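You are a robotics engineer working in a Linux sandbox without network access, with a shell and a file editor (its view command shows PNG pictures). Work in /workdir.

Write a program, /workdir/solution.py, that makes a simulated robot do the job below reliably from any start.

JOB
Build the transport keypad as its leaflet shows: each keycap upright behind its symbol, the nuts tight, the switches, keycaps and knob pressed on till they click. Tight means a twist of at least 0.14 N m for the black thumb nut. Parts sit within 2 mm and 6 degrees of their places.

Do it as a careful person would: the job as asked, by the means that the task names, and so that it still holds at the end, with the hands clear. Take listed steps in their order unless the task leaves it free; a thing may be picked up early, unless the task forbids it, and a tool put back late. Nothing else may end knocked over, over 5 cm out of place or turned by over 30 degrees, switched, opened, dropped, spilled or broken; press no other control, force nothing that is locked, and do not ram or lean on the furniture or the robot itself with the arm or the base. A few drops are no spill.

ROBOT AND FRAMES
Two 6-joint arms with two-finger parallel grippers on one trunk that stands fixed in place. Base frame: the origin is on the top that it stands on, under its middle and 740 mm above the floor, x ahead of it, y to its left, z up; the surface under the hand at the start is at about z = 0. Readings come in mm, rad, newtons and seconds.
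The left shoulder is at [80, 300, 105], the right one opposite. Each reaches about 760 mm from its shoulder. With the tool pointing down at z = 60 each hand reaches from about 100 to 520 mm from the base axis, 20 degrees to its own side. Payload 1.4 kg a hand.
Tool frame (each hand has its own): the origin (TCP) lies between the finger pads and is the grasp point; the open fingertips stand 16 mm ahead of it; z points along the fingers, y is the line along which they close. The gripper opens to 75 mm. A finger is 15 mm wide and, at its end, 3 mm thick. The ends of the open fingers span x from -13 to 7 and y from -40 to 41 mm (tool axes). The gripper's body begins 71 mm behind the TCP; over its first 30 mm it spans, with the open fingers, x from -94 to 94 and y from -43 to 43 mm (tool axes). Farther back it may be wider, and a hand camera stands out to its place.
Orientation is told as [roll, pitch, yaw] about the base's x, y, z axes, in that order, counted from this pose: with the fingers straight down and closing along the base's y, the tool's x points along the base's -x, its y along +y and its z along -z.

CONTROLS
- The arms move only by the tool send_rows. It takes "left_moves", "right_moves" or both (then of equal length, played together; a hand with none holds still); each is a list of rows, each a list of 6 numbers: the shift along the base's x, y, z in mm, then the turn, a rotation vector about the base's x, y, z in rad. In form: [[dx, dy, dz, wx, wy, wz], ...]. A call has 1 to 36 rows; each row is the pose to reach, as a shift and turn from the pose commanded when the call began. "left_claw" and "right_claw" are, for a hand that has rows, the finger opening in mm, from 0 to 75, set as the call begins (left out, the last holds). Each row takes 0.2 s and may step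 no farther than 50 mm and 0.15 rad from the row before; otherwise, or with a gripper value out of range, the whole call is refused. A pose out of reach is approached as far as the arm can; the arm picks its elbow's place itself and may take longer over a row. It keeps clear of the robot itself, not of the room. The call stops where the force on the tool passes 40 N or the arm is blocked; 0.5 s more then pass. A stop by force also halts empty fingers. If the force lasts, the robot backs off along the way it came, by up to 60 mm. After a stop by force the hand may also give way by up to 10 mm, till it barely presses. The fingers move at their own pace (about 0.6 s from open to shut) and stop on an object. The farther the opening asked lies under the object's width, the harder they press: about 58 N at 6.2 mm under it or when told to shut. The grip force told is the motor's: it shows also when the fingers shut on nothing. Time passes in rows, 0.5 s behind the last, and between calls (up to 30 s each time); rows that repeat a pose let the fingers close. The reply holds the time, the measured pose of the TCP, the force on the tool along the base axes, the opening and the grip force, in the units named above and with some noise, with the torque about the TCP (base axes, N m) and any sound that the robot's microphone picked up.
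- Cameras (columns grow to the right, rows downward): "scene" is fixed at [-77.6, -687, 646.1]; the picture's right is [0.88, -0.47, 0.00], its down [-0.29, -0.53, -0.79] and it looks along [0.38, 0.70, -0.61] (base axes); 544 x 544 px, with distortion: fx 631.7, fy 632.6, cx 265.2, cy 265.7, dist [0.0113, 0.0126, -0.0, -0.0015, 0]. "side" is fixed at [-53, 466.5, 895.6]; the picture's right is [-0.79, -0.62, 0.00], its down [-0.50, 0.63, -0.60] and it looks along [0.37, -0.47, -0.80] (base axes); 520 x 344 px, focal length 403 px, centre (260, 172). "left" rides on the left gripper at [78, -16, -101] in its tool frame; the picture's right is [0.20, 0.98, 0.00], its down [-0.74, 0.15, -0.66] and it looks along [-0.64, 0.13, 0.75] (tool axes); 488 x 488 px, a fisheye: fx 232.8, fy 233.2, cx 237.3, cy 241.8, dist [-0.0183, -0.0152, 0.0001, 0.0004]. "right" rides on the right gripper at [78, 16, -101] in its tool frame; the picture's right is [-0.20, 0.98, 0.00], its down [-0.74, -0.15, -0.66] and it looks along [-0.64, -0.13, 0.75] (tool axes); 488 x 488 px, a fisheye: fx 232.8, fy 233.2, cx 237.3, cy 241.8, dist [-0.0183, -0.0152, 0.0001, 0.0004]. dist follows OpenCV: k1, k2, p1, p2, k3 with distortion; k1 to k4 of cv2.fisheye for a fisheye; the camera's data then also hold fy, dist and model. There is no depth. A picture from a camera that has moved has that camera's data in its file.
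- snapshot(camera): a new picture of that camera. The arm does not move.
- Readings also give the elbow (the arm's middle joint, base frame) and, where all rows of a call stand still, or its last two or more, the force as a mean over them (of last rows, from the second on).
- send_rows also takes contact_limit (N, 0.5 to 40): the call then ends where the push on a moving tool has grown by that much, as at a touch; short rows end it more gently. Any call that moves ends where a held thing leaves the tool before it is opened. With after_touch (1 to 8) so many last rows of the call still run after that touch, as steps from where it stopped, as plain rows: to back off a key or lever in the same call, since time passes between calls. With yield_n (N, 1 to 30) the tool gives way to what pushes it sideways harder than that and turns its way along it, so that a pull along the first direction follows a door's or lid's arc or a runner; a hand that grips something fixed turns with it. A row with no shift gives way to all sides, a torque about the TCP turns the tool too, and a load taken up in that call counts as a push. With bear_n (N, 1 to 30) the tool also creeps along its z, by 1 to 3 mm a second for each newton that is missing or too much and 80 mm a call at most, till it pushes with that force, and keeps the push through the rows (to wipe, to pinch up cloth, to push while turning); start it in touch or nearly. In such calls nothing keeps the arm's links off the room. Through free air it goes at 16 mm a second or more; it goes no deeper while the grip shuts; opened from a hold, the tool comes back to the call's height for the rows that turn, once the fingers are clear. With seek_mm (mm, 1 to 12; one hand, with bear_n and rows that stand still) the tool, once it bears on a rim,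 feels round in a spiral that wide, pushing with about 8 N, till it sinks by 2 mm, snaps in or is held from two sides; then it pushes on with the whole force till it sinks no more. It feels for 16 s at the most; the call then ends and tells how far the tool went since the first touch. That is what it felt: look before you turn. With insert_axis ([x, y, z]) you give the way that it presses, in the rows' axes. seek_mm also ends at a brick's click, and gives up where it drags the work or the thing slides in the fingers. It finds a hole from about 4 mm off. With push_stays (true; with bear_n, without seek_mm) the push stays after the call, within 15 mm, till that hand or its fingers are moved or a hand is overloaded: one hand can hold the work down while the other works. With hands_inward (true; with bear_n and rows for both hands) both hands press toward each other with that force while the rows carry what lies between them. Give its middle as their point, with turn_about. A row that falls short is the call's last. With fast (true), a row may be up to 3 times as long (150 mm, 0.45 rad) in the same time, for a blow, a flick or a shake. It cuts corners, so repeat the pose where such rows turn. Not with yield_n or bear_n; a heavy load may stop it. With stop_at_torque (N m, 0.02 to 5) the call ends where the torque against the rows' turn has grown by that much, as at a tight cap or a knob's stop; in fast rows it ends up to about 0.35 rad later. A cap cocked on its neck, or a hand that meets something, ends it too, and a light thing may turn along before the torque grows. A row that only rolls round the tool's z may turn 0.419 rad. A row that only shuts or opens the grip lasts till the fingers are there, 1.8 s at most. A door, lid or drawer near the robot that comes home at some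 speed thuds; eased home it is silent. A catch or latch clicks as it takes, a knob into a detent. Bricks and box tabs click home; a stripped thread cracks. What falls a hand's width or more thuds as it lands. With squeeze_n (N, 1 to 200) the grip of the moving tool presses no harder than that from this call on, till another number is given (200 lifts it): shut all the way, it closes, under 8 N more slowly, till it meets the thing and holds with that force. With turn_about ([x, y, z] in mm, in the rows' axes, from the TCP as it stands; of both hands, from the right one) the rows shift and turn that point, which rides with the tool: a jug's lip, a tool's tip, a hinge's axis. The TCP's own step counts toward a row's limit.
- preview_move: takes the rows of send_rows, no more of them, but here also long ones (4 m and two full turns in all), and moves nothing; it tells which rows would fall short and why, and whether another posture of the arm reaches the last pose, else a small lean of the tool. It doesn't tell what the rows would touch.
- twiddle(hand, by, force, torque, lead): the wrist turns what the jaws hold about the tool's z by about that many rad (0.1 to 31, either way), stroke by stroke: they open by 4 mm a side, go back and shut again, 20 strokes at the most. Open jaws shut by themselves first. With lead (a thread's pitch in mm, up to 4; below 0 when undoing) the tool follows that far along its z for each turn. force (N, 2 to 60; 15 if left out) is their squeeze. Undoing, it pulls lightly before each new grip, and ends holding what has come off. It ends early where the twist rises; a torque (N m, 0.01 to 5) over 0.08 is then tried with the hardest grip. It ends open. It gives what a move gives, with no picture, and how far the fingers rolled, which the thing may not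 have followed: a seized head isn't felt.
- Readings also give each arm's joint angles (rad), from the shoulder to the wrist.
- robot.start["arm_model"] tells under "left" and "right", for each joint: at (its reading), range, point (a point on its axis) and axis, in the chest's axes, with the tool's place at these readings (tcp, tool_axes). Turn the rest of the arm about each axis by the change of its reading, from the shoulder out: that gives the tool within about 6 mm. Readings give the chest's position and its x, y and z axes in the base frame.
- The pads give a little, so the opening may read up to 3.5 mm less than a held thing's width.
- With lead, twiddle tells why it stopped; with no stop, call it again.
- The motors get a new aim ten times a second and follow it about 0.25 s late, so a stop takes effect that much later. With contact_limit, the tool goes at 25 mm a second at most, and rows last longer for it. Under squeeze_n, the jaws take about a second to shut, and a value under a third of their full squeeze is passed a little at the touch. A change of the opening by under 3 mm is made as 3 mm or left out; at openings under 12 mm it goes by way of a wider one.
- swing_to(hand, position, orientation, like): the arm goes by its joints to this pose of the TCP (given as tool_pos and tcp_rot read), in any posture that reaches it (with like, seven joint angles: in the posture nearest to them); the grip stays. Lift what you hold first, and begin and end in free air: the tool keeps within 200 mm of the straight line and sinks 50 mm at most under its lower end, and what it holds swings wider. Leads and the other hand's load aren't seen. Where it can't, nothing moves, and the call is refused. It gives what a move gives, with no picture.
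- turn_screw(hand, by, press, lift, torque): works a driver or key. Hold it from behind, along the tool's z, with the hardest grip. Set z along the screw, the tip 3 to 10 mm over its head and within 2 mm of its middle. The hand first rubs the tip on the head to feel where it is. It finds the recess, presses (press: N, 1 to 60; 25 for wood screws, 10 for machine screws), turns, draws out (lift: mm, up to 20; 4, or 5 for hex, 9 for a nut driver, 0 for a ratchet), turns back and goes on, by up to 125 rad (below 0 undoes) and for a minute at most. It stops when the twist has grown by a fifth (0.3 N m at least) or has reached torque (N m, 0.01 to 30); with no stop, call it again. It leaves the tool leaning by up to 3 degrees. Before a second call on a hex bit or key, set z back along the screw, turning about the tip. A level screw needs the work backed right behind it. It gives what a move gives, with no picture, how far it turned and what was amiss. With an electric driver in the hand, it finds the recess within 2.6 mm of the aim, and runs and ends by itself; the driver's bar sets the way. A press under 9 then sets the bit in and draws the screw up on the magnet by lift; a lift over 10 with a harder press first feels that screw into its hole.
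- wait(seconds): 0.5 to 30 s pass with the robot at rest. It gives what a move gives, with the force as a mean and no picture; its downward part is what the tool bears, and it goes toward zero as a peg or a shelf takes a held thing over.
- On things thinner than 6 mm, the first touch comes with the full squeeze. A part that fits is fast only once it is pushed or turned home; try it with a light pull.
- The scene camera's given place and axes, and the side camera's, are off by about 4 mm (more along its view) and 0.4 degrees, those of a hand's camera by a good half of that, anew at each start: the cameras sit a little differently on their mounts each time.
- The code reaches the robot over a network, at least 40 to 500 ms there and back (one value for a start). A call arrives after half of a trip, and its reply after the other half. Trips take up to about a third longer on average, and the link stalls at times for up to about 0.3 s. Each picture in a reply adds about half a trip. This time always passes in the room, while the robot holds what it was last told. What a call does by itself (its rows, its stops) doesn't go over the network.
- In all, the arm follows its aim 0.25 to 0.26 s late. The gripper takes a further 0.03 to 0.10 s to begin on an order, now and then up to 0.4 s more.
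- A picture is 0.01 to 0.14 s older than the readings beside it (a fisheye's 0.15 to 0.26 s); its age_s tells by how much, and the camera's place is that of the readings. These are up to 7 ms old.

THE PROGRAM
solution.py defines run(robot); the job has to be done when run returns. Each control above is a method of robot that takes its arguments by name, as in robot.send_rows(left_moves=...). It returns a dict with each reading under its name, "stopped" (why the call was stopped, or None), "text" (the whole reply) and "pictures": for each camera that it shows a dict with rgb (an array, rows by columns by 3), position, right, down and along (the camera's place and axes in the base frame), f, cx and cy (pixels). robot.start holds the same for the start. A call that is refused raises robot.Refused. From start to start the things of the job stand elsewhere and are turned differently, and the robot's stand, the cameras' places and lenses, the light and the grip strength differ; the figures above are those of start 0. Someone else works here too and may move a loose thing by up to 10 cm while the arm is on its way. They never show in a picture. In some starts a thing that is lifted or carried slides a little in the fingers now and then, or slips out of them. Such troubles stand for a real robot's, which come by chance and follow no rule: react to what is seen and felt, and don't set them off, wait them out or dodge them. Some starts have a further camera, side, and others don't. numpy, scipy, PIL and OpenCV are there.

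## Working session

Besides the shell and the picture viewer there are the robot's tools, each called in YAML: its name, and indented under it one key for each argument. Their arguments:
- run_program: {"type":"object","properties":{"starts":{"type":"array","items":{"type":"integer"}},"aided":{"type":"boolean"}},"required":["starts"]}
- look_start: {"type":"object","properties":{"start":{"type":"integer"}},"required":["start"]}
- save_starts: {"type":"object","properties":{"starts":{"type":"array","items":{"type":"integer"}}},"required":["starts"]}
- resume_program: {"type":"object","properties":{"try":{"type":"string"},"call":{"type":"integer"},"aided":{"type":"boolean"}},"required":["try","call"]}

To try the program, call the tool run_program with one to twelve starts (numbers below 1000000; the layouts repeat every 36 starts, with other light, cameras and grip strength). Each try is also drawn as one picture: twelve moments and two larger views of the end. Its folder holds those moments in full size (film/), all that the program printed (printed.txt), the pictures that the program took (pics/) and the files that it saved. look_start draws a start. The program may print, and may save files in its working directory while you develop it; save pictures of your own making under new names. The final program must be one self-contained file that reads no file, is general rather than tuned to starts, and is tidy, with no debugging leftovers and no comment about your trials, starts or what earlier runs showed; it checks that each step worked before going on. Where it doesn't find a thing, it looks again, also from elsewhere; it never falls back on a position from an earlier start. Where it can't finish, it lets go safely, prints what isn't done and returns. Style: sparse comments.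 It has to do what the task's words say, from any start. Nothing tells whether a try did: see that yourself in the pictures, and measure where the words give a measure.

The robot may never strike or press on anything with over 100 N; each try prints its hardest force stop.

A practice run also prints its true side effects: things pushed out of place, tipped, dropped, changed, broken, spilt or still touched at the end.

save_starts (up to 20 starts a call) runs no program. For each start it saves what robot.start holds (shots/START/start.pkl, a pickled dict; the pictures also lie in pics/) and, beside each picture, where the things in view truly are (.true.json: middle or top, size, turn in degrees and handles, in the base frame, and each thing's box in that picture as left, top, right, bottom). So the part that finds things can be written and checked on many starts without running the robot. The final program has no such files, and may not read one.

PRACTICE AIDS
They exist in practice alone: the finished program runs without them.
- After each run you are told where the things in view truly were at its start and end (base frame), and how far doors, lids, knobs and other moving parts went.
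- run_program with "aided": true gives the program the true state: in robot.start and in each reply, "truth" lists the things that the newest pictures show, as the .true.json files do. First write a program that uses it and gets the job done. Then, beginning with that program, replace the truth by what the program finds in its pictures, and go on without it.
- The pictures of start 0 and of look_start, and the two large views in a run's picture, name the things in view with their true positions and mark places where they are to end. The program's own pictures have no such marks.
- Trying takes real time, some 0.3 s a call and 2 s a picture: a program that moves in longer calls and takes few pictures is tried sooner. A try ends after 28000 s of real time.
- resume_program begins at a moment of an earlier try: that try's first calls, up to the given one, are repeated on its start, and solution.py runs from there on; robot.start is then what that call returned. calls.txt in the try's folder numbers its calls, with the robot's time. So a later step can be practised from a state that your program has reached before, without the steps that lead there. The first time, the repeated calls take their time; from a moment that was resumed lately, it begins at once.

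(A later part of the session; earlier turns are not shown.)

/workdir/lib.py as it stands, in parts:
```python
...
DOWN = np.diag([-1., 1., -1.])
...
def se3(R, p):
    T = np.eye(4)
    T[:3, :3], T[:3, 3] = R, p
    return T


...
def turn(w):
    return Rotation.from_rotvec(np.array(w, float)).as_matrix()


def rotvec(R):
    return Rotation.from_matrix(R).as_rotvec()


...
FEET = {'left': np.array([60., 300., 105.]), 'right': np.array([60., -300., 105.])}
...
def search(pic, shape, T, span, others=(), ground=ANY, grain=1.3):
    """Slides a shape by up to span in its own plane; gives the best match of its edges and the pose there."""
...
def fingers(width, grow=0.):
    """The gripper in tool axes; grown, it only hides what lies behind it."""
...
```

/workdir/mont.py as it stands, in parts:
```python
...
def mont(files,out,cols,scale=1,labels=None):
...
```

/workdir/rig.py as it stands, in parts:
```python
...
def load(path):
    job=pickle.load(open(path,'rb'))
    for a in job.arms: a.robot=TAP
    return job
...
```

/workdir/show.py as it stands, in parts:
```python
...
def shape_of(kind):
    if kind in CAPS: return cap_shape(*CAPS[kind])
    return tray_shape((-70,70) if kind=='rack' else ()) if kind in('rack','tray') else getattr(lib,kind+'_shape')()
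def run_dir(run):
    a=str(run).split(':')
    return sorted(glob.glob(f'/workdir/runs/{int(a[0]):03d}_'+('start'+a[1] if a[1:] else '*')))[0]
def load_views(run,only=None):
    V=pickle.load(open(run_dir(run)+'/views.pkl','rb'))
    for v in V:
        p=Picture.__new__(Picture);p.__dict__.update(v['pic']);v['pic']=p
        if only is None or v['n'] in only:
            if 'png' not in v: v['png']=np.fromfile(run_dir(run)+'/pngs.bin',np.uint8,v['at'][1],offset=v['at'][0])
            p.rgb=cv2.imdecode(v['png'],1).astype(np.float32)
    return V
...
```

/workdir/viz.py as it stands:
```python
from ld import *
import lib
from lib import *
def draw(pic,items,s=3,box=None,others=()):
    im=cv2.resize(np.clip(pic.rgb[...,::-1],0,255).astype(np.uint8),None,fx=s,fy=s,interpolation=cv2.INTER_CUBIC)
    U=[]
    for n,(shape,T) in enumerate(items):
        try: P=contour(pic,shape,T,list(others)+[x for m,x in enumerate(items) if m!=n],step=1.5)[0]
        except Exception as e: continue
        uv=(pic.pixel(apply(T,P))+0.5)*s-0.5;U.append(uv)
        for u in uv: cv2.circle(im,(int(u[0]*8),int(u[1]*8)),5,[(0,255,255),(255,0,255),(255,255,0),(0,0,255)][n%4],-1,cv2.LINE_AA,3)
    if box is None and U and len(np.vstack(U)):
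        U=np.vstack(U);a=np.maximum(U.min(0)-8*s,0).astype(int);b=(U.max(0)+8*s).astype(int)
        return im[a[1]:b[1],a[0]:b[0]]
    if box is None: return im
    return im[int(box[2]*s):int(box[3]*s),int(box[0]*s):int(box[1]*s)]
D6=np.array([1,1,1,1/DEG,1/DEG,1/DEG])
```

run_program:
  starts: [288,314,296,289,290,292,293,297,298,299,301,302]

```text
start 288: the program ran to its end; ended at 1551 s after 1027 calls; force stops 0; side effects: none; picture: runs/021_start288/film.png
truly, at the start (base frame, mm): keypad base middle [314.0, -1.0, 20.0], turned 154.0 degrees; circuit board middle [488.0, 269.0, 21.0], turned 162.0 degrees; switch plate middle [379.0, 267.0, 19.0], turned -90.0 degrees; black thumb nut middle [437.0, -205.0, 15.0], turned 101.0 degrees; black thumb nut middle [436.0, -249.0, 15.0], turned 99.0 degrees; key switch middle [291.0, 351.0, 16.0], turned -90.0 degrees; key switch middle [291.0, 295.0, 16.0], turned -90.0 degrees; key switch middle [291.0, 239.0, 16.0], turned -90.0 degrees; key switch middle [291.0, 183.0, 16.0], turned -90.0 degrees; key switch middle [231.0, 323.0, 16.0], turned -90.0 degrees; key switch middle [242.0, 282.0, 16.0], turned 165.0 degrees; key switch middle [231.0, 211.0, 16.0], turned -90.0 degrees; grey keycap middle [252.0, -225.0, 13.0], turned -94.0 degrees; blue keycap middle [320.0, -257.0, 13.0], turned -94.0 degrees; green keycap middle [252.0, -343.0, 13.0], turned -21.0 degrees; white keycap middle [312.0, -369.0, 13.0], turned -94.0 degrees
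truly, at the end (base frame, mm): keypad base middle [317.0, -143.0, 26.0], turned -26.0 degrees; circuit board middle [317.0, -143.0, 36.0], turned -26.0 degrees; switch plate middle [317.0, -143.0, 33.0], turned -26.0 degrees; black thumb nut middle [213.0, -92.0, 36.0], turned -62.0 degrees; black thumb nut middle [420.0, -192.0, 45.0], turned 24.0 degrees; key switch middle [238.0, -105.0, 34.0], turned 154.0 degrees; key switch middle [300.0, -135.0, 36.0], turned -25.0 degrees; key switch middle [280.0, -125.0, 35.0], turned -26.0 degrees; key switch middle [259.0, -115.0, 35.0], turned -26.0 degrees; key switch middle [362.0, -165.0, 39.0], turned -25.0 degrees; key switch middle [321.0, -145.0, 37.0], turned 64.0 degrees; key switch middle [342.0, -155.0, 38.0], turned -26.0 degrees; grey keycap middle [238.0, -105.0, 43.0], turned -25.0 degrees; blue keycap middle [259.0, -115.0, 44.0], turned -25.0 degrees; green keycap middle [279.0, -124.0, 45.0], turned -25.0 degrees; white keycap middle [300.0, -134.0, 46.0], turned -26.0 degrees
STUCK the knob could not be fitted

start 314: the program ran to its end; ended at 1324 s after 832 calls; force stops 0; side effects: none; picture: runs/021_start314/film.png
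truly, at the start (base frame, mm): keypad base middle [364.0, 35.0, 20.0], turned -176.0 degrees; circuit board middle [504.0, 418.0, 25.0], turned 8.0 degrees; switch plate middle [379.0, 338.0, 19.0], turned -94.0 degrees; black thumb nut middle [399.0, -120.0, 15.0], turned 178.0 degrees; black thumb nut middle [397.0, -180.0, 15.0], turned 178.0 degrees; key switch middle [310.0, 442.0, 16.0], turned 29.0 degrees; key switch middle [292.0, 371.0, 16.0], turned -93.0 degrees; key switch middle [289.0, 315.0, 16.0], turned -93.0 degrees; key switch middle [282.0, 274.0, 16.0], turned 0.0 degrees; key switch middle [234.0, 402.0, 16.0], turned -93.0 degrees; key switch middle [231.0, 346.0, 16.0], turned -93.0 degrees; key switch middle [228.0, 290.0, 16.0], turned -93.0 degrees; grey keycap middle [233.0, -148.0, 13.0], turned -92.0 degrees; blue keycap middle [302.0, -178.0, 13.0], turned -92.0 degrees; green keycap middle [240.0, -245.0, 13.0], turned -104.0 degrees; white keycap middle [294.0, -270.0, 13.0], turned -92.0 degrees
truly, at the end (base frame, mm): keypad base middle [248.0, 44.0, 20.0], turned -31.0 degrees; circuit board middle [248.0, 44.0, 30.0], turned -31.0 degrees; switch plate middle [247.0, 45.0, 27.0], turned -30.0 degrees; black thumb nut middle [149.0, 103.0, 35.0], turned -137.0 degrees; black thumb nut middle [347.0, -15.0, 35.0], turned 38.0 degrees; key switch middle [172.0, 89.0, 31.0], turned -31.0 degrees; key switch middle [192.0, 77.0, 31.0], turned 149.0 degrees; key switch middle [232.0, 54.0, 31.0], turned 149.0 degrees; key switch middle [212.0, 65.0, 31.0], turned 59.0 degrees; key switch middle [252.0, 42.0, 31.0], turned 150.0 degrees; key switch middle [272.0, 30.0, 31.0], turned 149.0 degrees; key switch middle [291.0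, 19.0, 31.0], turned -31.0 degrees; grey keycap middle [172.0, 89.0, 41.0], turned -30.0 degrees; blue keycap middle [192.0, 77.0, 41.0], turned -30.0 degrees; green keycap middle [212.0, 65.0, 41.0], turned -31.0 degrees; white keycap middle [232.0, 54.0, 41.0], turned 149.0 degrees
BUILT

start 296: the program ran to its end; ended at 1125 s after 669 calls; force stops 0; side effects: none; picture: runs/021_start296/film.png
truly, at the start (base frame, mm): keypad base middle [304.0, -189.0, 20.0], turned -12.0 degrees; circuit board middle [509.0, 225.0, 20.0], turned -136.0 degrees; switch plate middle [377.0, 185.0, 19.0], turned -86.0 degrees; black thumb nut middle [411.0, -330.0, 15.0], turned 176.0 degrees; black thumb nut middle [407.0, -390.0, 15.0], turned 176.0 degrees; key switch middle [284.0, 263.0, 16.0], turned -86.0 degrees; key switch middle [288.0, 207.0, 16.0], turned -86.0 degrees; key switch middle [292.0, 151.0, 16.0], turned -86.0 degrees; key switch middle [296.0, 95.0, 16.0], turned -86.0 degrees; key switch middle [226.0, 231.0, 16.0], turned -86.0 degrees; key switch middle [240.0, 183.0, 16.0], turned -164.0 degrees; key switch middle [234.0, 119.0, 16.0], turned -86.0 degrees; grey keycap middle [244.0, -353.0, 13.0], turned -94.0 degrees; blue keycap middle [312.0, -386.0, 13.0], turned -94.0 degrees; green keycap middle [228.0, -463.0, 13.0], turned -170.0 degrees; white keycap middle [316.0, -516.0, 13.0], turned -118.0 degrees
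truly, at the end (base frame, mm): keypad base middle [268.0, -76.0, 20.0], turned -153.0 degrees; circuit board middle [268.0, -77.0, 30.0], turned -152.0 degrees; switch plate middle [268.0, -77.0, 27.0], turned -153.0 degrees; black thumb nut middle [166.0, -129.0, 35.0], turned -45.0 degrees; black thumb nut middle [370.0, -23.0, 35.0], turned -13.0 degrees; key switch middle [324.0, -47.0, 31.0], turned -153.0 degrees; key switch middle [345.0, -36.0, 31.0], turned -153.0 degrees; key switch middle [288.0, 240.0, 16.0], turned -99.0 degrees; key switch middle [225.0, 196.0, 16.0], turned -100.0 degrees; key switch middle [242.0, 332.0, 16.0], turned -99.0 degrees; key switch middle [244.0, 283.0, 16.0], turned -178.0 degrees; key switch middle [236.0, 117.0, 8.0], turned -100.0 degrees; grey keycap middle [244.0, -353.0, 13.0], turned -94.0 degrees; blue keycap middle [312.0, -386.0, 13.0], turned -94.0 degrees; green keycap middle [228.0, -463.0, 13.0], turned -170.0 degrees; white keycap middle [316.0, -516.0, 13.0], turned -118.0 degrees
STUCK the switch could not be fitted

start 289: the program ran to its end; ended at 1353 s after 864 calls; force stops 0; side effects: none; picture: runs/021_start289/film.png
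truly, at the start (base frame, mm): keypad base middle [208.0, 39.0, 20.0], turned -148.0 degrees; circuit board middle [380.0, 420.0, 26.0], turned 92.0 degrees; switch plate middle [324.0, 336.0, 19.0], turned -92.0 degrees; black thumb nut middle [373.0, -170.0, 15.0], turned 179.0 degrees; black thumb nut middle [372.0, -230.0, 15.0], turned 179.0 degrees; key switch middle [244.0, 406.0, 16.0], turned 122.0 degrees; key switch middle [256.0, 356.0, 16.0], turned 40.0 degrees; key switch middle [235.0, 311.0, 16.0], turned -92.0 degrees; key switch middle [233.0, 255.0, 16.0], turned -92.0 degrees; key switch middle [178.0, 397.0, 16.0], turned -92.0 degrees; key switch middle [176.0, 341.0, 16.0], turned -92.0 degrees; key switch middle [174.0, 285.0, 16.0], turned -92.0 degrees; grey keycap middle [208.0, -202.0, 13.0], turned -91.0 degrees; blue keycap middle [277.0, -231.0, 13.0], turned -91.0 degrees; green keycap middle [203.0, -296.0, 13.0], turned -26.0 degrees; white keycap middle [290.0, -327.0, 13.0], turned -105.0 degrees
truly, at the end (base frame, mm): keypad base middle [253.0, -8.0, 20.0], turned -35.0 degrees; circuit board middle [254.0, -8.0, 30.0], turned -35.0 degrees; switch plate middle [254.0, -7.0, 27.0], turned -35.0 degrees; black thumb nut middle [348.0, -73.0, 35.0], turned 110.0 degrees; black thumb nut middle [159.0, 58.0, 35.0], turned 168.0 degrees; key switch middle [183.0, 42.0, 31.0], turned -35.0 degrees; key switch middle [201.0, 29.0, 31.0], turned 55.0 degrees; key switch middle [258.0, -10.0, 31.0], turned 145.0 degrees; key switch middle [220.0, 16.0, 31.0], turned -35.0 degrees; key switch middle [296.0, -37.0, 31.0], turned 145.0 degrees; key switch middle [239.0, 3.0, 31.0], turned 145.0 degrees; key switch middle [277.0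, -23.0, 31.0], turned -35.0 degrees; grey keycap middle [183.0, 42.0, 41.0], turned -35.0 degrees; blue keycap middle [201.0, 29.0, 41.0], turned -35.0 degrees; green keycap middle [220.0, 16.0, 41.0], turned -35.0 degrees; white keycap middle [239.0, 3.0, 41.0], turned 145.0 degrees
BUILT

start 290: the program ran to its end; ended at 1523 s after 929 calls; force stops 0; side effects: none; picture: runs/021_start290/film.png
truly, at the start (base frame, mm): keypad base middle [260.0, 135.0, 20.0], turned 167.0 degrees; circuit board middle [467.0, 428.0, 28.0], turned 50.0 degrees; switch plate middle [372.0, 373.0, 19.0], turned -88.0 degrees; black thumb nut middle [420.0, -140.0, 15.0], turned -128.0 degrees; black thumb nut middle [418.0, -189.0, 15.0], turned 175.0 degrees; key switch middle [284.0, 455.0, 16.0], turned -89.0 degrees; key switch middle [287.0, 419.0, 16.0], turned 103.0 degrees; key switch middle [286.0, 343.0, 16.0], turned -89.0 degrees; key switch middle [287.0, 287.0, 16.0], turned -89.0 degrees; key switch middle [206.0, 440.0, 16.0], turned 137.0 degrees; key switch middle [225.0, 370.0, 16.0], turned -89.0 degrees; key switch middle [218.0, 333.0, 16.0], turned -18.0 degrees; grey keycap middle [256.0, -149.0, 13.0], turned -95.0 degrees; blue keycap middle [324.0, -183.0, 13.0], turned -95.0 degrees; green keycap middle [247.0, -261.0, 13.0], turned -95.0 degrees; white keycap middle [314.0, -295.0, 13.0], turned -95.0 degrees
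truly, at the end (base frame, mm): keypad base middle [201.0, -5.0, 20.0], turned -142.0 degrees; circuit board middle [200.0, -5.0, 30.0], turned -141.0 degrees; switch plate middle [200.0, -5.0, 27.0], turned -141.0 degrees; black thumb nut middle [291.0, 66.0, 35.0], turned 106.0 degrees; black thumb nut middle [111.0, -77.0, 35.0], turned 104.0 degrees; key switch middle [268.0, 49.0, 31.0], turned 129.0 degrees; key switch middle [250.0, 35.0, 31.0], turned 38.0 degrees; key switch middle [179.0, -23.0, 31.0], turned 38.0 degrees; key switch middle [233.0, 20.0, 31.0], turned 39.0 degrees; key switch middle [161.0, -37.0, 31.0], turned 38.0 degrees; key switch middle [215.0, 6.0, 31.0], turned -142.0 degrees; key switch middle [197.0, -8.0, 31.0], turned 129.0 degrees; grey keycap middle [268.0, 49.0, 41.0], turned -142.0 degrees; blue keycap middle [250.0, 35.0, 41.0], turned -142.0 degrees; green keycap middle [233.0, 20.0, 41.0], turned -142.0 degrees; white keycap middle [215.0, 6.0, 41.0], turned -141.0 degrees
BUILT

start 292: the program ran to its end; ended at 1384 s after 839 calls; force stops 0; side effects: none; picture: runs/021_start292/film.png
truly, at the start (base frame, mm): keypad base middle [320.0, 48.0, 20.0], turned -176.0 degrees; circuit board middle [476.0, 454.0, 27.0], turned -86.0 degrees; switch plate middle [374.0, 396.0, 19.0], turned -87.0 degrees; black thumb nut middle [412.0, -120.0, 15.0], turned 179.0 degrees; black thumb nut middle [411.0, -180.0, 15.0], turned 179.0 degrees; key switch middle [282.0, 475.0, 16.0], turned -87.0 degrees; key switch middle [285.0, 419.0, 16.0], turned -87.0 degrees; key switch middle [288.0, 363.0, 16.0], turned -87.0 degrees; key switch middle [291.0, 307.0, 16.0], turned -87.0 degrees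; key switch middle [216.0, 456.0, 16.0], turned 167.0 degrees; key switch middle [227.0, 388.0, 16.0], turned -87.0 degrees; key switch middle [219.0, 322.0, 16.0], turned -101.0 degrees; grey keycap middle [234.0, -162.0, 13.0], turned 135.0 degrees; blue keycap middle [316.0, -181.0, 13.0], turned -91.0 degrees; green keycap middle [245.0, -264.0, 13.0], turned -91.0 degrees; white keycap middle [296.0, -306.0, 13.0], turned 38.0 degrees
truly, at the end (base frame, mm): keypad base middle [166.0, -12.0, 20.0], turned -119.0 degrees; circuit board middle [166.0, -12.0, 30.0], turned -119.0 degrees; switch plate middle [166.0, -12.0, 27.0], turned -119.0 degrees; black thumb nut middle [221.0, 88.0, 35.0], turned 45.0 degrees; black thumb nut middle [110.0, -113.0, 35.0], turned 54.0 degrees; key switch middle [208.0, 64.0, 31.0], turned 151.0 degrees; key switch middle [197.0, 44.0, 31.0], turned 61.0 degrees; key switch middle [163.0, -16.0, 31.0], turned 61.0 degrees; key switch middle [186.0, 24.0, 31.0], turned -119.0 degrees; key switch middle [141.0, -56.0, 31.0], turned 61.0 degrees; key switch middle [174.0, 4.0, 31.0], turned 61.0 degrees; key switch middle [152.0, -36.0, 31.0], turned 61.0 degrees; grey keycap middle [208.0, 64.0, 41.0], turned -119.0 degrees; blue keycap middle [197.0, 44.0, 41.0], turned -120.0 degrees; green keycap middle [186.0, 24.0, 41.0], turned -120.0 degrees; white keycap middle [174.0, 4.0, 40.0], turned 151.0 degrees
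BUILT

start 293: the program ran to its end; ended at 1235 s after 756 calls; force stops 0; side effects: none; picture: runs/021_start293/film.png
truly, at the start (base frame, mm): keypad base middle [341.0, 34.0, 20.0], turned 8.0 degrees; circuit board middle [430.0, 503.0, 29.0], turned -58.0 degrees; switch plate middle [385.0, 391.0, 19.0], turned -91.0 degrees; black thumb nut middle [424.0, -120.0, 15.0], turned 175.0 degrees; black thumb nut middle [419.0, -180.0, 15.0], turned 175.0 degrees; key switch middle [298.0, 477.0, 16.0], turned -91.0 degrees; key switch middle [297.0, 439.0, 16.0], turned -90.0 degrees; key switch middle [296.0, 365.0, 16.0], turned -91.0 degrees; key switch middle [295.0, 309.0, 16.0], turned -91.0 degrees; key switch middle [237.0, 449.0, 16.0], turned -91.0 degrees; key switch middle [237.0, 393.0, 16.0], turned -91.0 degrees; key switch middle [252.0, 321.0, 16.0], turned 127.0 degrees; grey keycap middle [243.0, -118.0, 13.0], turned -87.0 degrees; blue keycap middle [324.0, -173.0, 13.0], turned -95.0 degrees; green keycap middle [247.0, -251.0, 13.0], turned -95.0 degrees; white keycap middle [299.0, -273.0, 13.0], turned 21.0 degrees
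truly, at the end (base frame, mm): keypad base middle [160.0, -31.0, 20.0], turned -120.0 degrees; circuit board middle [160.0, -31.0, 30.0], turned -120.0 degrees; switch plate middle [160.0, -30.0, 27.0], turned -120.0 degrees; black thumb nut middle [102.0, -130.0, 35.0], turned 67.0 degrees; black thumb nut middle [219.0, 68.0, 35.0], turned 35.0 degrees; key switch middle [204.0, 45.0, 31.0], turned 149.0 degrees; key switch middle [192.0, 25.0, 31.0], turned 60.0 degrees; key switch middle [169.0, -15.0, 31.0], turned 59.0 degrees; grey keycap middle [242.0, -118.0, 13.0], turned -88.0 degrees; blue keycap middle [324.0, -173.0, 13.0], turned -95.0 degrees; green keycap middle [247.0, -251.0, 13.0], turned -95.0 degrees; white keycap middle [256.0, -74.0, 13.0], turned -41.0 degrees; red keycap middle [157.0, -35.0, 41.0], turned -120.0 degrees; yellow keycap middle [146.0, -55.0, 41.0], turned -121.0 degrees; purple keycap middle [134.0, -74.0, 40.0], turned -120.0 degrees; jog knob middle [411.0, -269.0, 17.0], turned 175.0 degrees
STUCK the white is not to be found

start 297: the program ran to its end; ended at 1282 s after 828 calls; force stops 0; side effects: none; picture: runs/021_start297/film.png
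truly, at the start (base frame, mm): keypad base middle [356.0, 99.0, 20.0], turned -19.0 degrees; circuit board middle [422.0, 421.0, 29.0], turned -85.0 degrees; switch plate middle [373.0, 377.0, 19.0], turned -92.0 degrees; black thumb nut middle [397.0, -132.0, 15.0], turned 169.0 degrees; black thumb nut middle [413.0, -193.0, 15.0], turned 179.0 degrees; key switch middle [288.0, 464.0, 16.0], turned -92.0 degrees; key switch middle [286.0, 408.0, 16.0], turned -92.0 degrees; key switch middle [285.0, 352.0, 16.0], turned -92.0 degrees; key switch middle [283.0, 296.0, 16.0], turned -92.0 degrees; key switch middle [227.0, 437.0, 16.0], turned -92.0 degrees; key switch middle [209.0, 384.0, 16.0], turned 22.0 degrees; key switch middle [224.0, 326.0, 16.0], turned -92.0 degrees; grey keycap middle [241.0, -161.0, 13.0], turned 25.0 degrees; blue keycap middle [317.0, -193.0, 13.0], turned -91.0 degrees; green keycap middle [246.0, -275.0, 13.0], turned -91.0 degrees; white keycap middle [315.0, -305.0, 13.0], turned -91.0 degrees
truly, at the end (base frame, mm): keypad base middle [229.0, 27.0, 20.0], turned -32.0 degrees; circuit board middle [228.0, 27.0, 30.0], turned -32.0 degrees; switch plate middle [229.0, 28.0, 27.0], turned -32.0 degrees; black thumb nut middle [327.0, -33.0, 35.0], turned -161.0 degrees; black thumb nut middle [131.0, 88.0, 35.0], turned 57.0 degrees; key switch middle [155.0, 74.0, 31.0], turned -122.0 degrees; key switch middle [174.0, 62.0, 31.0], turned 148.0 degrees; key switch middle [213.0, 38.0, 31.0], turned 148.0 degrees; key switch middle [194.0, 50.0, 31.0], turned 148.0 degrees; key switch middle [233.0, 25.0, 31.0], turned 148.0 degrees; key switch middle [252.0, 13.0, 31.0], turned -122.0 degrees; key switch middle [272.0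, 1.0, 31.0], turned 148.0 degrees; grey keycap middle [155.0, 74.0, 41.0], turned -33.0 degrees; blue keycap middle [174.0, 62.0, 41.0], turned -32.0 degrees; green keycap middle [194.0, 50.0, 41.0], turned -32.0 degrees; white keycap middle [213.0, 38.0, 41.0], turned -32.0 degrees
BUILT

start 298: the program ran to its end; ended at 1843 s after 1025 calls; force stops 0; side effects: none; picture: runs/021_start298/film.png
truly, at the start (base frame, mm): keypad base middle [249.0, 18.0, 20.0], turned -7.0 degrees; circuit board middle [426.0, 433.0, 26.0], turned -161.0 degrees; switch plate middle [319.0, 349.0, 19.0], turned -88.0 degrees; black thumb nut middle [370.0, -190.0, 15.0], turned 174.0 degrees; black thumb nut middle [377.0, -253.0, 15.0], turned 48.0 degrees; key switch middle [243.0, 442.0, 16.0], turned -179.0 degrees; key switch middle [241.0, 387.0, 16.0], turned -90.0 degrees; key switch middle [232.0, 318.0, 16.0], turned -88.0 degrees; key switch middle [234.0, 262.0, 16.0], turned -88.0 degrees; key switch middle [169.0, 400.0, 16.0], turned -88.0 degrees; key switch middle [171.0, 344.0, 16.0], turned -88.0 degrees; key switch middle [173.0, 288.0, 16.0], turned -88.0 degrees; grey keycap middle [202.0, -208.0, 13.0], turned -96.0 degrees; blue keycap middle [269.0, -243.0, 13.0], turned -96.0 degrees; green keycap middle [191.0, -338.0, 13.0], turned 18.0 degrees; white keycap middle [258.0, -354.0, 13.0], turned -96.0 degrees
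truly, at the end (base frame, mm): keypad base middle [215.0, -30.0, 20.0], turned -154.0 degrees; circuit board middle [215.0, -30.0, 30.0], turned -154.0 degrees; switch plate middle [215.0, -30.0, 27.0], turned -154.0 degrees; black thumb nut middle [112.0, -80.0, 35.0], turned 72.0 degrees; black thumb nut middle [319.0, 20.0, 35.0], turned 81.0 degrees; key switch middle [273.0, -2.0, 31.0], turned 26.0 degrees; key switch middle [293.0, 8.0, 31.0], turned 26.0 degrees; key switch middle [231.0, -22.0, 31.0], turned 26.0 degrees; key switch middle [252.0, -12.0, 31.0], turned -154.0 degrees; key switch middle [169.0, -52.0, 31.0], turned 26.0 degrees; key switch middle [210.0, -32.0, 31.0], turned 26.0 degrees; key switch middle [190.0, -42.0, 31.0], turned -154.0 degrees; grey keycap middle [293.0, 8.0, 41.0], turned -154.0 degrees; blue keycap middle [273.0, -2.0, 41.0], turned -154.0 degrees; green keycap middle [252.0, -12.0, 41.0], turned -154.0 degrees; white keycap middle [231.0, -22.0, 41.0], turned 25.0 degrees
BUILT

start 299: the program ran to its end; ended at 1348 s after 847 calls; force stops 0; side effects: none; picture: runs/021_start299/film.png
truly, at the start (base frame, mm): keypad base middle [340.0, 48.0, 20.0], turned -26.0 degrees; circuit board middle [422.0, 443.0, 28.0], turned 98.0 degrees; switch plate middle [379.0, 333.0, 19.0], turned -87.0 degrees; black thumb nut middle [416.0, -115.0, 15.0], turned -180.0 degrees; black thumb nut middle [436.0, -181.0, 15.0], turned -122.0 degrees; key switch middle [287.0, 413.0, 16.0], turned -87.0 degrees; key switch middle [290.0, 357.0, 16.0], turned -87.0 degrees; key switch middle [311.0, 307.0, 16.0], turned 125.0 degrees; key switch middle [295.0, 245.0, 16.0], turned -87.0 degrees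; key switch middle [228.0, 382.0, 16.0], turned -87.0 degrees; key switch middle [231.0, 326.0, 16.0], turned -87.0 degrees; key switch middle [234.0, 270.0, 16.0], turned -87.0 degrees; grey keycap middle [251.0, -149.0, 13.0], turned -90.0 degrees; blue keycap middle [321.0, -177.0, 13.0], turned -90.0 degrees; green keycap middle [251.0, -261.0, 13.0], turned -90.0 degrees; white keycap middle [331.0, -280.0, 13.0], turned 17.0 degrees
truly, at the end (base frame, mm): keypad base middle [257.0, 31.0, 20.0], turned 159.0 degrees; circuit board middle [257.0, 32.0, 30.0], turned 159.0 degrees; switch plate middle [257.0, 32.0, 27.0], turned 159.0 degrees; black thumb nut middle [150.0, 72.0, 35.0], turned 141.0 degrees; black thumb nut middle [364.0, -10.0, 35.0], turned 46.0 degrees; key switch middle [338.0, 0.0, 31.0], turned 158.0 degrees; key switch middle [317.0, 9.0, 31.0], turned 159.0 degrees; key switch middle [274.0, 25.0, 31.0], turned 159.0 degrees; key switch middle [296.0, 17.0, 31.0], turned -21.0 degrees; key switch middle [210.0, 50.0, 31.0], turned 159.0 degrees; key switch middle [253.0, 34.0, 31.0], turned 159.0 degrees; key switch middle [231.0, 42.0, 31.0], turned -21.0 degrees; grey keycap middle [338.0, 0.0, 40.0], turned 158.0 degrees; blue keycap middle [317.0, 9.0, 40.0], turned 159.0 degrees; green keycap middle [296.0, 17.0, 40.0], turned 159.0 degrees; white keycap middle [274.0, 25.0, 40.0], turned -111.0 degrees
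BUILT

start 301: the program ran to its end; ended at 1366 s after 834 calls; force stops 0; side effects: none; picture: runs/021_start301/film.png
truly, at the start (base frame, mm): keypad base middle [225.0, 36.0, 20.0], turned -18.0 degrees; circuit board middle [386.0, 398.0, 26.0], turned 69.0 degrees; switch plate middle [329.0, 298.0, 19.0], turned -88.0 degrees; black thumb nut middle [366.0, -169.0, 15.0], turned -178.0 degrees; black thumb nut middle [367.0, -215.0, 15.0], turned -67.0 degrees; key switch middle [237.0, 379.0, 16.0], turned -88.0 degrees; key switch middle [239.0, 323.0, 16.0], turned -88.0 degrees; key switch middle [242.0, 267.0, 16.0], turned -88.0 degrees; key switch middle [244.0, 211.0, 16.0], turned -88.0 degrees; key switch middle [178.0, 348.0, 16.0], turned -88.0 degrees; key switch middle [188.0, 298.0, 16.0], turned -31.0 degrees; key switch middle [173.0, 218.0, 16.0], turned 46.0 degrees; grey keycap middle [186.0, -223.0, 13.0], turned -99.0 degrees; blue keycap middle [274.0, -234.0, 13.0], turned -88.0 degrees; green keycap middle [207.0, -321.0, 13.0], turned -88.0 degrees; white keycap middle [263.0, -332.0, 13.0], turned 70.0 degrees
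truly, at the end (base frame, mm): keypad base middle [232.0, -35.0, 20.0], turned -150.0 degrees; circuit board middle [233.0, -35.0, 30.0], turned -150.0 degrees; switch plate middle [233.0, -35.0, 27.0], turned -150.0 degrees; black thumb nut middle [331.0, 23.0, 35.0], turned 175.0 degrees; black thumb nut middle [133.0, -92.0, 35.0], turned -124.0 degrees; key switch middle [308.0, 9.0, 31.0], turned 30.0 degrees; key switch middle [288.0, -2.0, 31.0], turned 30.0 degrees; key switch middle [268.0, -14.0, 31.0], turned -150.0 degrees; key switch middle [248.0, -26.0, 31.0], turned 30.0 degrees; key switch middle [189.0, -60.0, 31.0], turned -150.0 degrees; key switch middle [228.0, -37.0, 31.0], turned -60.0 degrees; key switch middle [209.0, -49.0, 31.0], turned 30.0 degrees; grey keycap middle [308.0, 9.0, 41.0], turned -150.0 degrees; blue keycap middle [288.0, -2.0, 41.0], turned -150.0 degrees; green keycap middle [268.0, -14.0, 41.0], turned -150.0 degrees; white keycap middle [248.0, -26.0, 41.0], turned 30.0 degrees
BUILT

start 302: the program ran to its end; ended at 1606 s after 845 calls; force stops 0; side effects: none; picture: runs/021_start302/film.png
truly, at the start (base frame, mm): keypad base middle [346.0, 51.0, 20.0], turned -35.0 degrees; circuit board middle [413.0, 473.0, 29.0], turned -54.0 degrees; switch plate middle [374.0, 368.0, 19.0], turned -89.0 degrees; black thumb nut middle [421.0, -133.0, 15.0], turned -180.0 degrees; black thumb nut middle [421.0, -193.0, 15.0], turned -180.0 degrees; key switch middle [285.0, 450.0, 16.0], turned -89.0 degrees; key switch middle [286.0, 394.0, 16.0], turned -89.0 degrees; key switch middle [286.0, 338.0, 16.0], turned -89.0 degrees; key switch middle [287.0, 282.0, 16.0], turned -89.0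 degrees; key switch middle [210.0, 433.0, 16.0], turned 157.0 degrees; key switch middle [222.0, 379.0, 16.0], turned 18.0 degrees; key switch middle [227.0, 309.0, 16.0], turned -89.0 degrees; grey keycap middle [256.0, -167.0, 13.0], turned -90.0 degrees; blue keycap middle [325.0, -177.0, 13.0], turned 101.0 degrees; green keycap middle [270.0, -280.0, 13.0], turned 51.0 degrees; white keycap middle [326.0, -307.0, 13.0], turned -90.0 degrees
truly, at the end (base frame, mm): keypad base middle [232.0, 25.0, 20.0], turned -34.0 degrees; circuit board middle [231.0, 25.0, 30.0], turned -34.0 degrees; switch plate middle [231.0, 25.0, 27.0], turned -34.0 degrees; black thumb nut middle [327.0, -40.0, 35.0], turned 123.0 degrees; black thumb nut middle [136.0, 89.0, 35.0], turned 57.0 degrees; key switch middle [159.0, 73.0, 31.0], turned -124.0 degrees; key switch middle [178.0, 60.0, 31.0], turned 146.0 degrees; key switch middle [197.0, 48.0, 31.0], turned 146.0 degrees; key switch middle [216.0, 35.0, 31.0], turned -34.0 degrees; key switch middle [273.0, -4.0, 31.0], turned 146.0 degrees; key switch middle [235.0, 22.0, 31.0], turned -124.0 degrees; key switch middle [254.0, 9.0, 31.0], turned 146.0 degrees; grey keycap middle [159.0, 73.0, 41.0], turned -34.0 degrees; blue keycap middle [178.0, 60.0, 41.0], turned -34.0 degrees; green keycap middle [197.0, 48.0, 41.0], turned -35.0 degrees; white keycap middle [216.0, 35.0, 41.0], turned -34.0 degrees
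BUILT
```

```bash
cd /workdir; cat > st.sh <<'E'
#!/bin/bash
# st.sh RUN : setbacks per start
for d in runs/$1_start*; do echo ${d#*start} $(grep -h '!!\|STUCK\|CRASH' $d/out.txt | sed 's/; trying again//; s/ t[0-9]*\] !! the//; s/\[//' | cut -c1-60 | tr '\n' ';' | cut -c1-${2:-330}); done
E
chmod +x st.sh; ./st.sh 021; grep -h 'stopped\|leant\|heard' runs/021*/out.txt | sed 's/.*Tz [-0-9.]* w [0-9.]* [-0-9.]* //' | sed 's/[0-9.]\+/N/g' | cut -c1-150 | sort | uniq -c | sort -rn | head -20; for d in runs/021*; do echo $(grep -h 'stroke False\|# tight' $d/out.txt | awk '{if($4=="tight")printf "T%s ",$5; else printf "%s/%s:%s:%s ",$6,$7,$9,$12}'); done
```

```text
288 760 knob is not where it was;951 knob does not go on;961 place is not free;972 place is not free;983 place is not free;993 place is not free;1003 place is not free;1013 place is not free;1014 t1534] STUCK the knob could not be fitted;
289 89 plate lies otherwise than thought;244 nut is not held right;391 switch is not where it was;
290
292 298 nut is not where it was;
293 50 base slipped out;122 plate slipped out;713 white slipped out;755 t1230] STUCK the white is not to be found;
296 575 switch does not go on;607 switch is not held right;622 switch is not held right;630 switch is not held right;638 switch is not held right;651 switch is not held right;659 switch is not held right;667 switch is not held right;668 t1122] STUCK the switch could not be fitted;
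297
298
299 802 knob is not where it was;807 knob is not where it was;
301
302 276 nut is not held right;590 switch is not where it was;
314 558 switch is not where it was;
    161 heard: snap
     45 stopped in row N (right hand): the torque grew by the amount asked; the commanded pose is now the measured one
     11 stopped in row N (left hand): the torque grew by the amount asked; the commanded pose is now the measured one
      3 stopped in row N (right hand): the held thing left the tool; the commanded pose is now the measured one
      3 stopped in row N (left hand): the held thing left the tool; the commanded pose is now the measured one
1/32:0.86:0.10 1/32:0.79:0.15 T0.98 13/31:1.12:0.17 1/31:0.81:0.14 1/31:0.84:0.13 T0.84
14/31:1.46:0.10 18/31:1.15:0 0/31:0.96:0.29 T0.85 13/31:0.94:0.15 0/31:0.67:0.06 1/31:0.59:0.12 T0.56
13/31:0.90:0.10 1/31:0.52:0.13 T0.43 2/14:0.98:0.04 10/14:0.80:0.10 T0.63
1/29:2.88:0.05 3/29:0.62:0.12 0/29:0.48:0.20 T0.53 16/31:0.82:0.11 1/31:0.49:0.22 T0.34
0/33:0.43:0.11 T-0.36 13/31:0.76:0.13 1/31:0.61:0.12 T0.50
0/32:0.83:0.07 0/32:0.67:0.21 T0.71 13/31:1.01:0.20 T0.55
13/31:1.56:0.09 1/31:1.18:0.14 0/31:1.07:0.15 0/31:1.06:0.12 T1.04 4/32:0.58:0.06 0/32:0.31:0.16 T0.18
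12/31:0.92:0.13 0/31:0.71:0.15 0/31:0.32:0.21 T0.41 2/14:4.41:0.08 9/14:1.20:0.14 0/14:1.07:0.13 T0.64
1/31:0.71:0.28 T0.68 13/31:0.78:0.12 1/31:0.41:0.11 9/31:0.30:0.21 T0.57
8/26:0.70:0.13 1/26:0.44:0.12 0/26:0.47:0.13 T0.59 13/31:0.39:0.16 0/31:-0.03:0.08 T-0.28
14/31:1.66:0.15 0/31:1.36:0.17 20/31:1.27:0 0/31:1.24:0.25 T1.17 3/32:0.55:0.12 1/32:0.39:0.16 T0.19
21/30:1.28:0.11 1/30:0.90:0.11 1/30:0.73:0.13 T0.61 3/32:1.00:0.13 0/32:0.86:0.19 T0.84
```

```bash
cd /workdir; cat > t27.py <<'E'
from rig import *
import re
for s in sys.argv[2:]:
    run=sys.argv[1]+'_start'+s
    log=pickle.load(open(f'runs/{run}/calls.pkl','rb'))
    rd=lambda r,n:se3(Rotation.from_euler('xyz',r[n+'_tcp_rot']).as_matrix()@DOWN,r[n+'_tool_pos'])
    aim={n:rd(log[0][2],n) for n in FEET};out=[];prev=False
    for i,(k,kw,r) in enumerate(log):
        if k!='send_rows':continue
        n='left' if 'left_moves' in kw else 'right';row=np.array(kw[n+'_moves'][-1]);a0=aim[n]
        aim[n]=se3(turn(row[3:])@aim[n][:3,:3],aim[n][:3,3]+row[:3]);z=lambda A,B:1000*rotvec(A[:3,:3]@B[:3,:3].T)[2]
        if prev: out[-1]+=' more: turned %.0f lag %.0f T%.2f w%.1f'%(z(a0,rd(r,n)),z(rd(r,n),aim[n]),r[n+'_ft_torque'][2],r[n+'_width'])
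        prev='torque' in str(r['stopped'])
        if prev: out.append('[%d] row %s turned %.0f T%.2f w%.1f g%.0f'%(i,re.search(r'row (\d+)',r['text'])[1],z(a0,rd(r,n)),r[n+'_ft_torque'][2],r[n+'_width'],r[n+'_grip_force']))
        if r['stopped']:aim[n]=rd(r,n)
    print(s,*out,sep='\n  ')
E
python t27.py 021 288 290 297 299 314
```

```text
288
  [243] row 4 turned 116 T-0.10 w20.4 g58 more: turned 28 lag 42 T0.10 w20.1
  [252] row 4 turned 94 T-0.08 w20.4 g58 more: turned 30 lag 40 T0.15 w20.1
  [372] row 15 turned 1671 T-0.08 w20.1 g58 more: turned 35 lag 35 T0.17 w20.1
  [381] row 4 turned 110 T-0.09 w20.4 g58 more: turned 38 lag 32 T0.14 w20.1
  [391] row 4 turned 120 T-0.10 w20.1 g58 more: turned 40 lag 30 T0.13 w20.1
290
  [234] row 15 turned 1764 T-0.05 w20.7 g58 more: turned 36 lag 34 T0.10 w20.7
  [242] row 4 turned 77 T-0.10 w20.1 g58 more: turned 28 lag 42 T0.13 w20.1
  [449] row 4 turned 247 T-0.01 w20.1 g58 more: turned 52 lag 18 T0.04 w20.1
  [467] row 12 turned 1377 T0.00 w20.4 g57 more: turned 36 lag 34 T0.10 w20.4
297
  [225] row 15 turned 1718 T-0.02 w20.7 g60 more: turned 38 lag 32 T0.09 w20.7
  [234] row 4 turned 85 T-0.08 w20.4 g60 more: turned 37 lag 33 T0.14 w20.4
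  [243] row 3 turned 33 T-0.09 w20.2 g60 more: turned 22 lag 48 T0.15 w20.2
  [257] row 3 turned 30 T-0.07 w20.2 g60 more: turned 27 lag 43 T0.12 w20.2
  [368] row 6 turned 501 T0.02 w20.2 g60 more: turned 38 lag 32 T0.06 w20.2
  [377] row 3 turned 44 T-0.03 w20.2 g60 more: turned 37 lag 33 T0.16 w20.2
299
  [256] row 4 turned 181 T-0.01 w20.5 g53 more: turned 32 lag 38 T0.28 w20.5
  [378] row 15 turned 1794 T-0.06 w20.8 g53 more: turned 30 lag 40 T0.12 w20.8
  [387] row 4 turned 76 T-0.05 w20.5 g54 more: turned 35 lag 35 T0.11 w20.5
  [396] row 12 turned 1167 T-0.02 w20.1 g53 more: turned 23 lag 47 T0.21 w20.5
314
  [249] row 23 turned 2882 T0.00 w20.7 g58 more: turned 35 lag 35 T0.11 w20.7
  [259] row 4 turned 91 T-0.02 w20.3 g58 more: turned 41 lag 29 T0.11 w20.3
  [269] row 4 turned 63 T-0.07 w20.4 g58 more: turned 44 lag 26 T0.13 w20.4
  [386] row 5 turned 408 T0.03 w20.3 g59 more: turned 40 lag 30 T0.13 w20.3
  [395] row 3 turned 33 T-0.06 w20.3 g59 more: turned 32 lag 38 T0.19 w20.3
```

```bash
cd /workdir; f=runs/021_start288/out.txt; grep '==\|!!\|# ' $f | grep -v 'route\|spot\|unlike' | sed -n '/== pick.*knob/,$p' | cut -c1-120 | head -32;  sed -n '/== fit_on knob/,$p' $f | grep -v 'route\|spot\|unlike' | awk '/# grip knob/{p=1} p' | head -42 | cut -c1-125
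```

```text
[758 t1248] == pick right knob ((18), (0)) cpu95
[760 t1256] !! the knob is not where it was; trying again
[761 t1257] == find knob cpu96
[763 t1260] == fit_on knob cpu96
[763 t1260] == pick right knob ((18), (0)) cpu96
[771 t1270] # grip knob 0.20 [ 0.44  0.3   0.84 -0.09  0.09  0.03]
[787 t1289] # lowered knob 0.33 [-0.52 -0.89] [0. 0.] False
[805 t1308] # lowered knob -3.48 [-0.56 -0.73] [0. 0.] False
[823 t1326] # lowered knob -7.08 [-0.41 -0.65] [0.3 0. ] False
[845 t1352] # lowered knob -3.04 [0.25 0.18] [0.3 0. ] False
[864 t1373] # lowered knob -5.53 [-0.89 -0.58] [-0.6  0.3] False
[885 t1396] # lowered knob -5.49 [-0.38 -0.38] [-0.6  0.3] False
[905 t1420] # lowered knob -5.87 [-0.76 -0.13] [-0.6  0.6] False
[925 t1442] # lowered knob -9.32 [ 1.   -0.51] [ 0.9 -0.3] False
[945 t1463] # lowered knob -9.16 [-0.88  1.15] [-0.6  0.6] False
[951 t1473] !! the knob does not go on; trying again
[952 t1474] == set_down right [ 409.84 -353.32    8.      0.      0.     -0.92] cpu101
[961 t1485] !! the place is not free; trying again
[962 t1486] == set_down right [ 409.84 -353.32    8.      0.      0.     -0.92] cpu101
[972 t1495] !! the place is not free; trying again
[973 t1496] == set_down right [ 409.84 -353.32    8.      0.      0.     -0.92] cpu101
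[983 t1505] !! the place is not free; trying again
[984 t1506] == set_down right [ 409.84 -353.32    8.      0.      0.     -0.92] cpu102
[993 t1514] !! the place is not free; trying again
[994 t1515] == set_down right [ 409.84 -353.32    8.      0.      0.     -0.92] cpu102
[1003 t1524] !! the place is not free; trying again
[1004 t1524] == set_down right [ 409.84 -353.32    8.      0.      0.     -0.92] cpu102
[1013 t1533] !! the place is not free; trying again
[1014 t1534] == set_down right [ 409.84 -353.32    8.      0.      0.     -0.92] cpu102
[771 t1270] # grip knob 0.20 [ 0.44  0.3   0.84 -0.09  0.09  0.03]
[772 t1275] r 20  [295.8  -7.5  69.6] y-15.1 t0.1 F [0.5 0.  0.6] Tz 0.03 w 30.90 39.40
[773 t1275]   fit base 0.83 191 s0 [ 0.07 -0.23  0.   -0.06 -0.    0.07] sd [0.71 0.79 0.54] 0.05s
[773 t1275]   fit board 0.55 53 s0 [ 0.03  0.12  0.   -0.03  0.02  0.1 ] sd [0.39 0.23 0.37] 0.05s
[773 t1275]   fit knob 0.28 9 s1 [ 0.01 -0.28  0.29  0.82  0.02  0.  ] sd [0.17 0.46 0.48] 0.02s
[773 t1275]   fit knob 0.28 9 s0 [ 0.   -0.05  0.59  1.13 -0.08 -0.01] sd [0.18 0.99 1.29] 0.02s
[773 t1275]   fit knob 0.53 16 s7 [ 0.39  4.08 -7.24 -3.37  0.92 -0.02] sd [0.21 3.54 4.82] 0.02s
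[774 t1278] r 5  [297.9  -7.   77.5] y-14.6 t3.1 F [0.3 0.2 0.6] Tz -0.01 w 30.90 39.10
[775 t1278]   fit base 0.87 203 s0 [ 0.03  0.25 -0.23 -0.01 -0.01  0.03] sd [0.57 0.56 0.41] 0.06s
[775 t1278]   fit board 0.53 51 s0 [ 0.01  0.05  0.01 -0.01  0.01  0.09] sd [0.36 0.19 0.34] 0.05s
[775 t1278]   fit knob 0.58 19 s2 [0.23 0.22 0.08 0.05 0.83 0.  ] sd [0.19 1.73 2.21] 0.02s
[776 t1279] r 1  [299.   -9.2  71.1] y-14.7 t3.4 F [2.4 3.  1.1] Tz -0.02 w 30.90 39.40
[777 t1280] r 1  [299.2  -9.7  71.3] y-14.9 t3.6 F [2.8 2.2 0. ] Tz -0.03 w 30.90 39.00
[778 t1281] r 1  [298.5  -9.7  71.5] y-14.8 t3.7 F [-0.9 -0.4 -2.3] Tz 0.02 w 30.90 38.90
[779 t1282] r 1  [300.2  -8.9  71.1] y-14.8 t3.4 F [ 1.5 -0.2 -0.3] Tz 0.01 w 30.90 38.90
[780 t1283] r 1  [300.3  -8.6  72. ] y-14.7 t3.4 F [-0.8 -0.4 -1.5] Tz 0.02 w 30.90 39.00
[781 t1284] r 1  [300.5  -8.4  72.1] y-14.7 t3.3 F [ 0.2  0.4 -0.4] Tz 0.02 w 30.90 39.50
[782 t1284] r 1  [300.3  -8.2  71.8] y-15.2 t3.3 F [ 1.6  1.1 -0.6] Tz 0.03 w 30.90 39.40
[783 t1285] r 1  [299.4  -9.7  69. ] y-15.0 t3.5 F [-2.5 -2.4 -0.8] Tz -0.01 w 30.90 39.10
[784 t1286] r 1  [299.8  -8.8  67.5] y-14.9 t3.4 F [ 1.1  0.2 -1. ] Tz -0.01 w 30.90 39.40
[785 t1287] r 1  [299.2  -9.5  63.8] y-14.9 t3.5 F [-0.4 -0.5 -0.2] Tz -0.05 w 30.90 39.30
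[786 t1288] r 1  [300.   -8.4  61.5] y-14.9 t3.3 F [ 0.5 -0.1 -0.7] Tz -0.01 w 30.90 39.20
[787 t1289] r 1  [300.3  -8.2  60.2] y-14.9 t3.2 F [3.  1.3 4.3] Tz 0.06 w 30.90 39.50
[787 t1289] # lowered knob 0.33 [-0.52 -0.89] [0. 0.] False
[788 t1291] r 5  [300.9  -9.2  58.6] y-14.9 t2.6 F [ 0.6 -0.3 11. ] Tz 0.00 w 30.90 38.40
[789 t1292] r 4  [301.2  -9.5  57.9] y-14.8 t2.4 F [ 0.5  0.5 16.6] Tz 0.01 w 30.90 39.40
[790 t1294] r 4  [303.7 -10.5  53.9] y-14.7 t1.6 F [-2.2 -0.4 19.9] Tz 0.01 w 30.90 32.60
[791 t1295] r 5  [302.7  -9.8  57. ] y-14.6 t1.8 F [-2.  -2.  -0.7] Tz -0.01 w 30.90 33.20
[792 t1296] r 1  [301.7 -10.8  58.5] y-14.7 t1.9 F [-0.3 -0.7 -0.9] Tz -0.03 w 30.90 32.70
[793 t1297] r 1  [300.6  -8.8  72.5] y-14.5 t2.7 F [-1.  -0.3 -0.8] Tz -0.02 w 30.90 32.70
[794 t1298] r 1  [299.9  -8.1  73.1] y-14.6 t3.1 F [3.4 2.4 0.8] Tz 0.02 w 30.90 32.80
[795 t1299] r 1  [299.   -8.8  72.1] y-14.7 t3.3 F [0.3 1.1 0.9] Tz 0.01 w 30.90 33.40
[796 t1300] r 1  [298.9  -8.9  72.1] y-14.7 t3.3 F [0.5 1.7 0. ] Tz 0.02 w 30.90 33.20
[797 t1301] r 1  [299.1  -8.6  72.3] y-14.9 t3.4 F [ 0.   1.1 -0.9] Tz -0.01 w 30.90 32.60
[798 t1302] r 1  [299.8  -9.2  72.1] y-15.0 t3.5 F [ 0.5 -0.2  0.3] Tz 0.00 w 30.90 33.60
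[799 t1302] r 1  [299.7  -9.2  70.7] y-15.1 t3.4 F [2.3 2.  1.4] Tz -0.03 w 30.90 32.70
[800 t1303] r 1  [300.   -8.3  68.6] y-14.8 t3.5 F [-3.1 -1.9 -2.1] Tz -0.01 w 30.90 32.40
[801 t1304] r 1  [299.6  -9.2  66.2] y-14.9 t3.5 F [1.  1.  0.4] Tz 0.02 w 30.90 33.10
[802 t1305] r 1  [299.4  -9.5  63.3] y-14.9 t3.4 F [ 1.   0.2 -0.3] Tz 0.01 w 30.90 32.90
[803 t1306] r 1  [299.9  -8.7  61.5] y-14.9 t3.3 F [ 1.2  0.7 -0.7] Tz -0.02 w 30.90 33.00
[804 t1307] r 1  [300.6  -8.2  57.1] y-14.9 t3.3 F [-0.5  0.1  0.3] Tz 0.01 w 30.90 32.90
[805 t1308] r 1  [300.3  -8.4  56.4] y-14.9 t3.3 F [0.5 0.3 3.1] Tz 0.00 w 30.90 33.00
```

```bash
cd /workdir; grep -h 'fit knob' runs/021*/out.txt | awk '{printf "%s/%s ",$5,$6} NR%22==0{print ""}'; echo; cat > zk.py <<'E'
# zk.py RUN KIND WHEN START... : zoom on the held part at its first fit after the grip
from show import *
import re
run,kind=sys.argv[1:3];ims=[];lab=[]
for st in sys.argv[3:]:
    t=open(run_dir(f'{run}:{st}')+'/out.txt').read();m=re.search(r'# grip %s.*?\[(\d+) t\d+\]   fit %s (\S+) (\d+)'%(kind,kind),t,re.S)
    if not m: continue
    n=int(m[1]);v=[v for v in load_views(f'{run}:{st}',[n]) if v['n']==n][0]
    ims.append(draw(v['pic'],[(shape_of(d[0]),d[1]) for d in v['drawn'] if d[0]==kind][:1],4,(190,300,150,260),[(fingers(v['width'],1.2),inv(v['lens']))]));lab.append(f'{st} {m[2]} {m[3]}')
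mont(ims,'/workdir/v/a.png',4,labels=lab)
E
python zk.py 21 knob 288 289 290 292 297 298 299 301
```

```text
0.75/23 0.59/27 0.41/19 0.42/20 0.42/20 0.91/43 0.47/23 0.41/21 0.42/21 0.43/22 0.28/9 0.28/9 0.53/16 0.58/19 0.39/14 0.36/11 0.67/21 0.36/13 0.35/13 0.38/14 0.34/12 0.33/12 
0.35/13 0.27/10 0.28/10 0.30/11 0.15/5 0.16/5 0.16/6 0.14/5 0.17/6 0.18/6 0.16/6 0.16/6 0.17/6 0.23/8 0.25/9 0.25/9 0.16/6 0.20/7 0.20/7 0.18/6 0.19/7 0.19/7 
0.78/25 0.66/31 0.46/21 0.53/27 0.66/25 0.67/17 0.89/21 0.73/28 0.78/37 0.47/23 0.42/22 0.43/23 0.42/22 0.47/16 0.51/13 0.98/12 0.82/30 0.80/37 0.53/26 0.53/27 0.74/22 0.68/14 
0.98/13 0.75/29 0.76/36 0.73/33 0.84/23 0.74/35 0.95/30 0.91/30 0.80/36 0.51/25 0.58/30 0.75/22 0.72/15 0.70/11 0.70/11 0.70/11 0.81/21 0.82/27 0.75/35 0.74/21 0.56/28 0.59/31 
0.61/20 0.69/15 0.98/15 0.68/24 0.67/31 0.40/19 0.40/19 0.40/19 0.84/40 0.39/19 0.39/19 0.40/19 0.83/39 0.44/21 0.42/21 0.42/21 0.42/21 0.41/15 0.44/16 0.35/10 0.71/17 0.76/15 
0.84/30 0.59/27 0.45/22 0.49/27 0.45/16 0.90/19 0.96/13 0.80/26 0.81/38 0.54/26 0.52/27 0.58/22 0.81/20 0.79/18 0.77/27 0.78/36 0.46/22 0.48/24 0.65/23 0.68/23 0.79/16 
```

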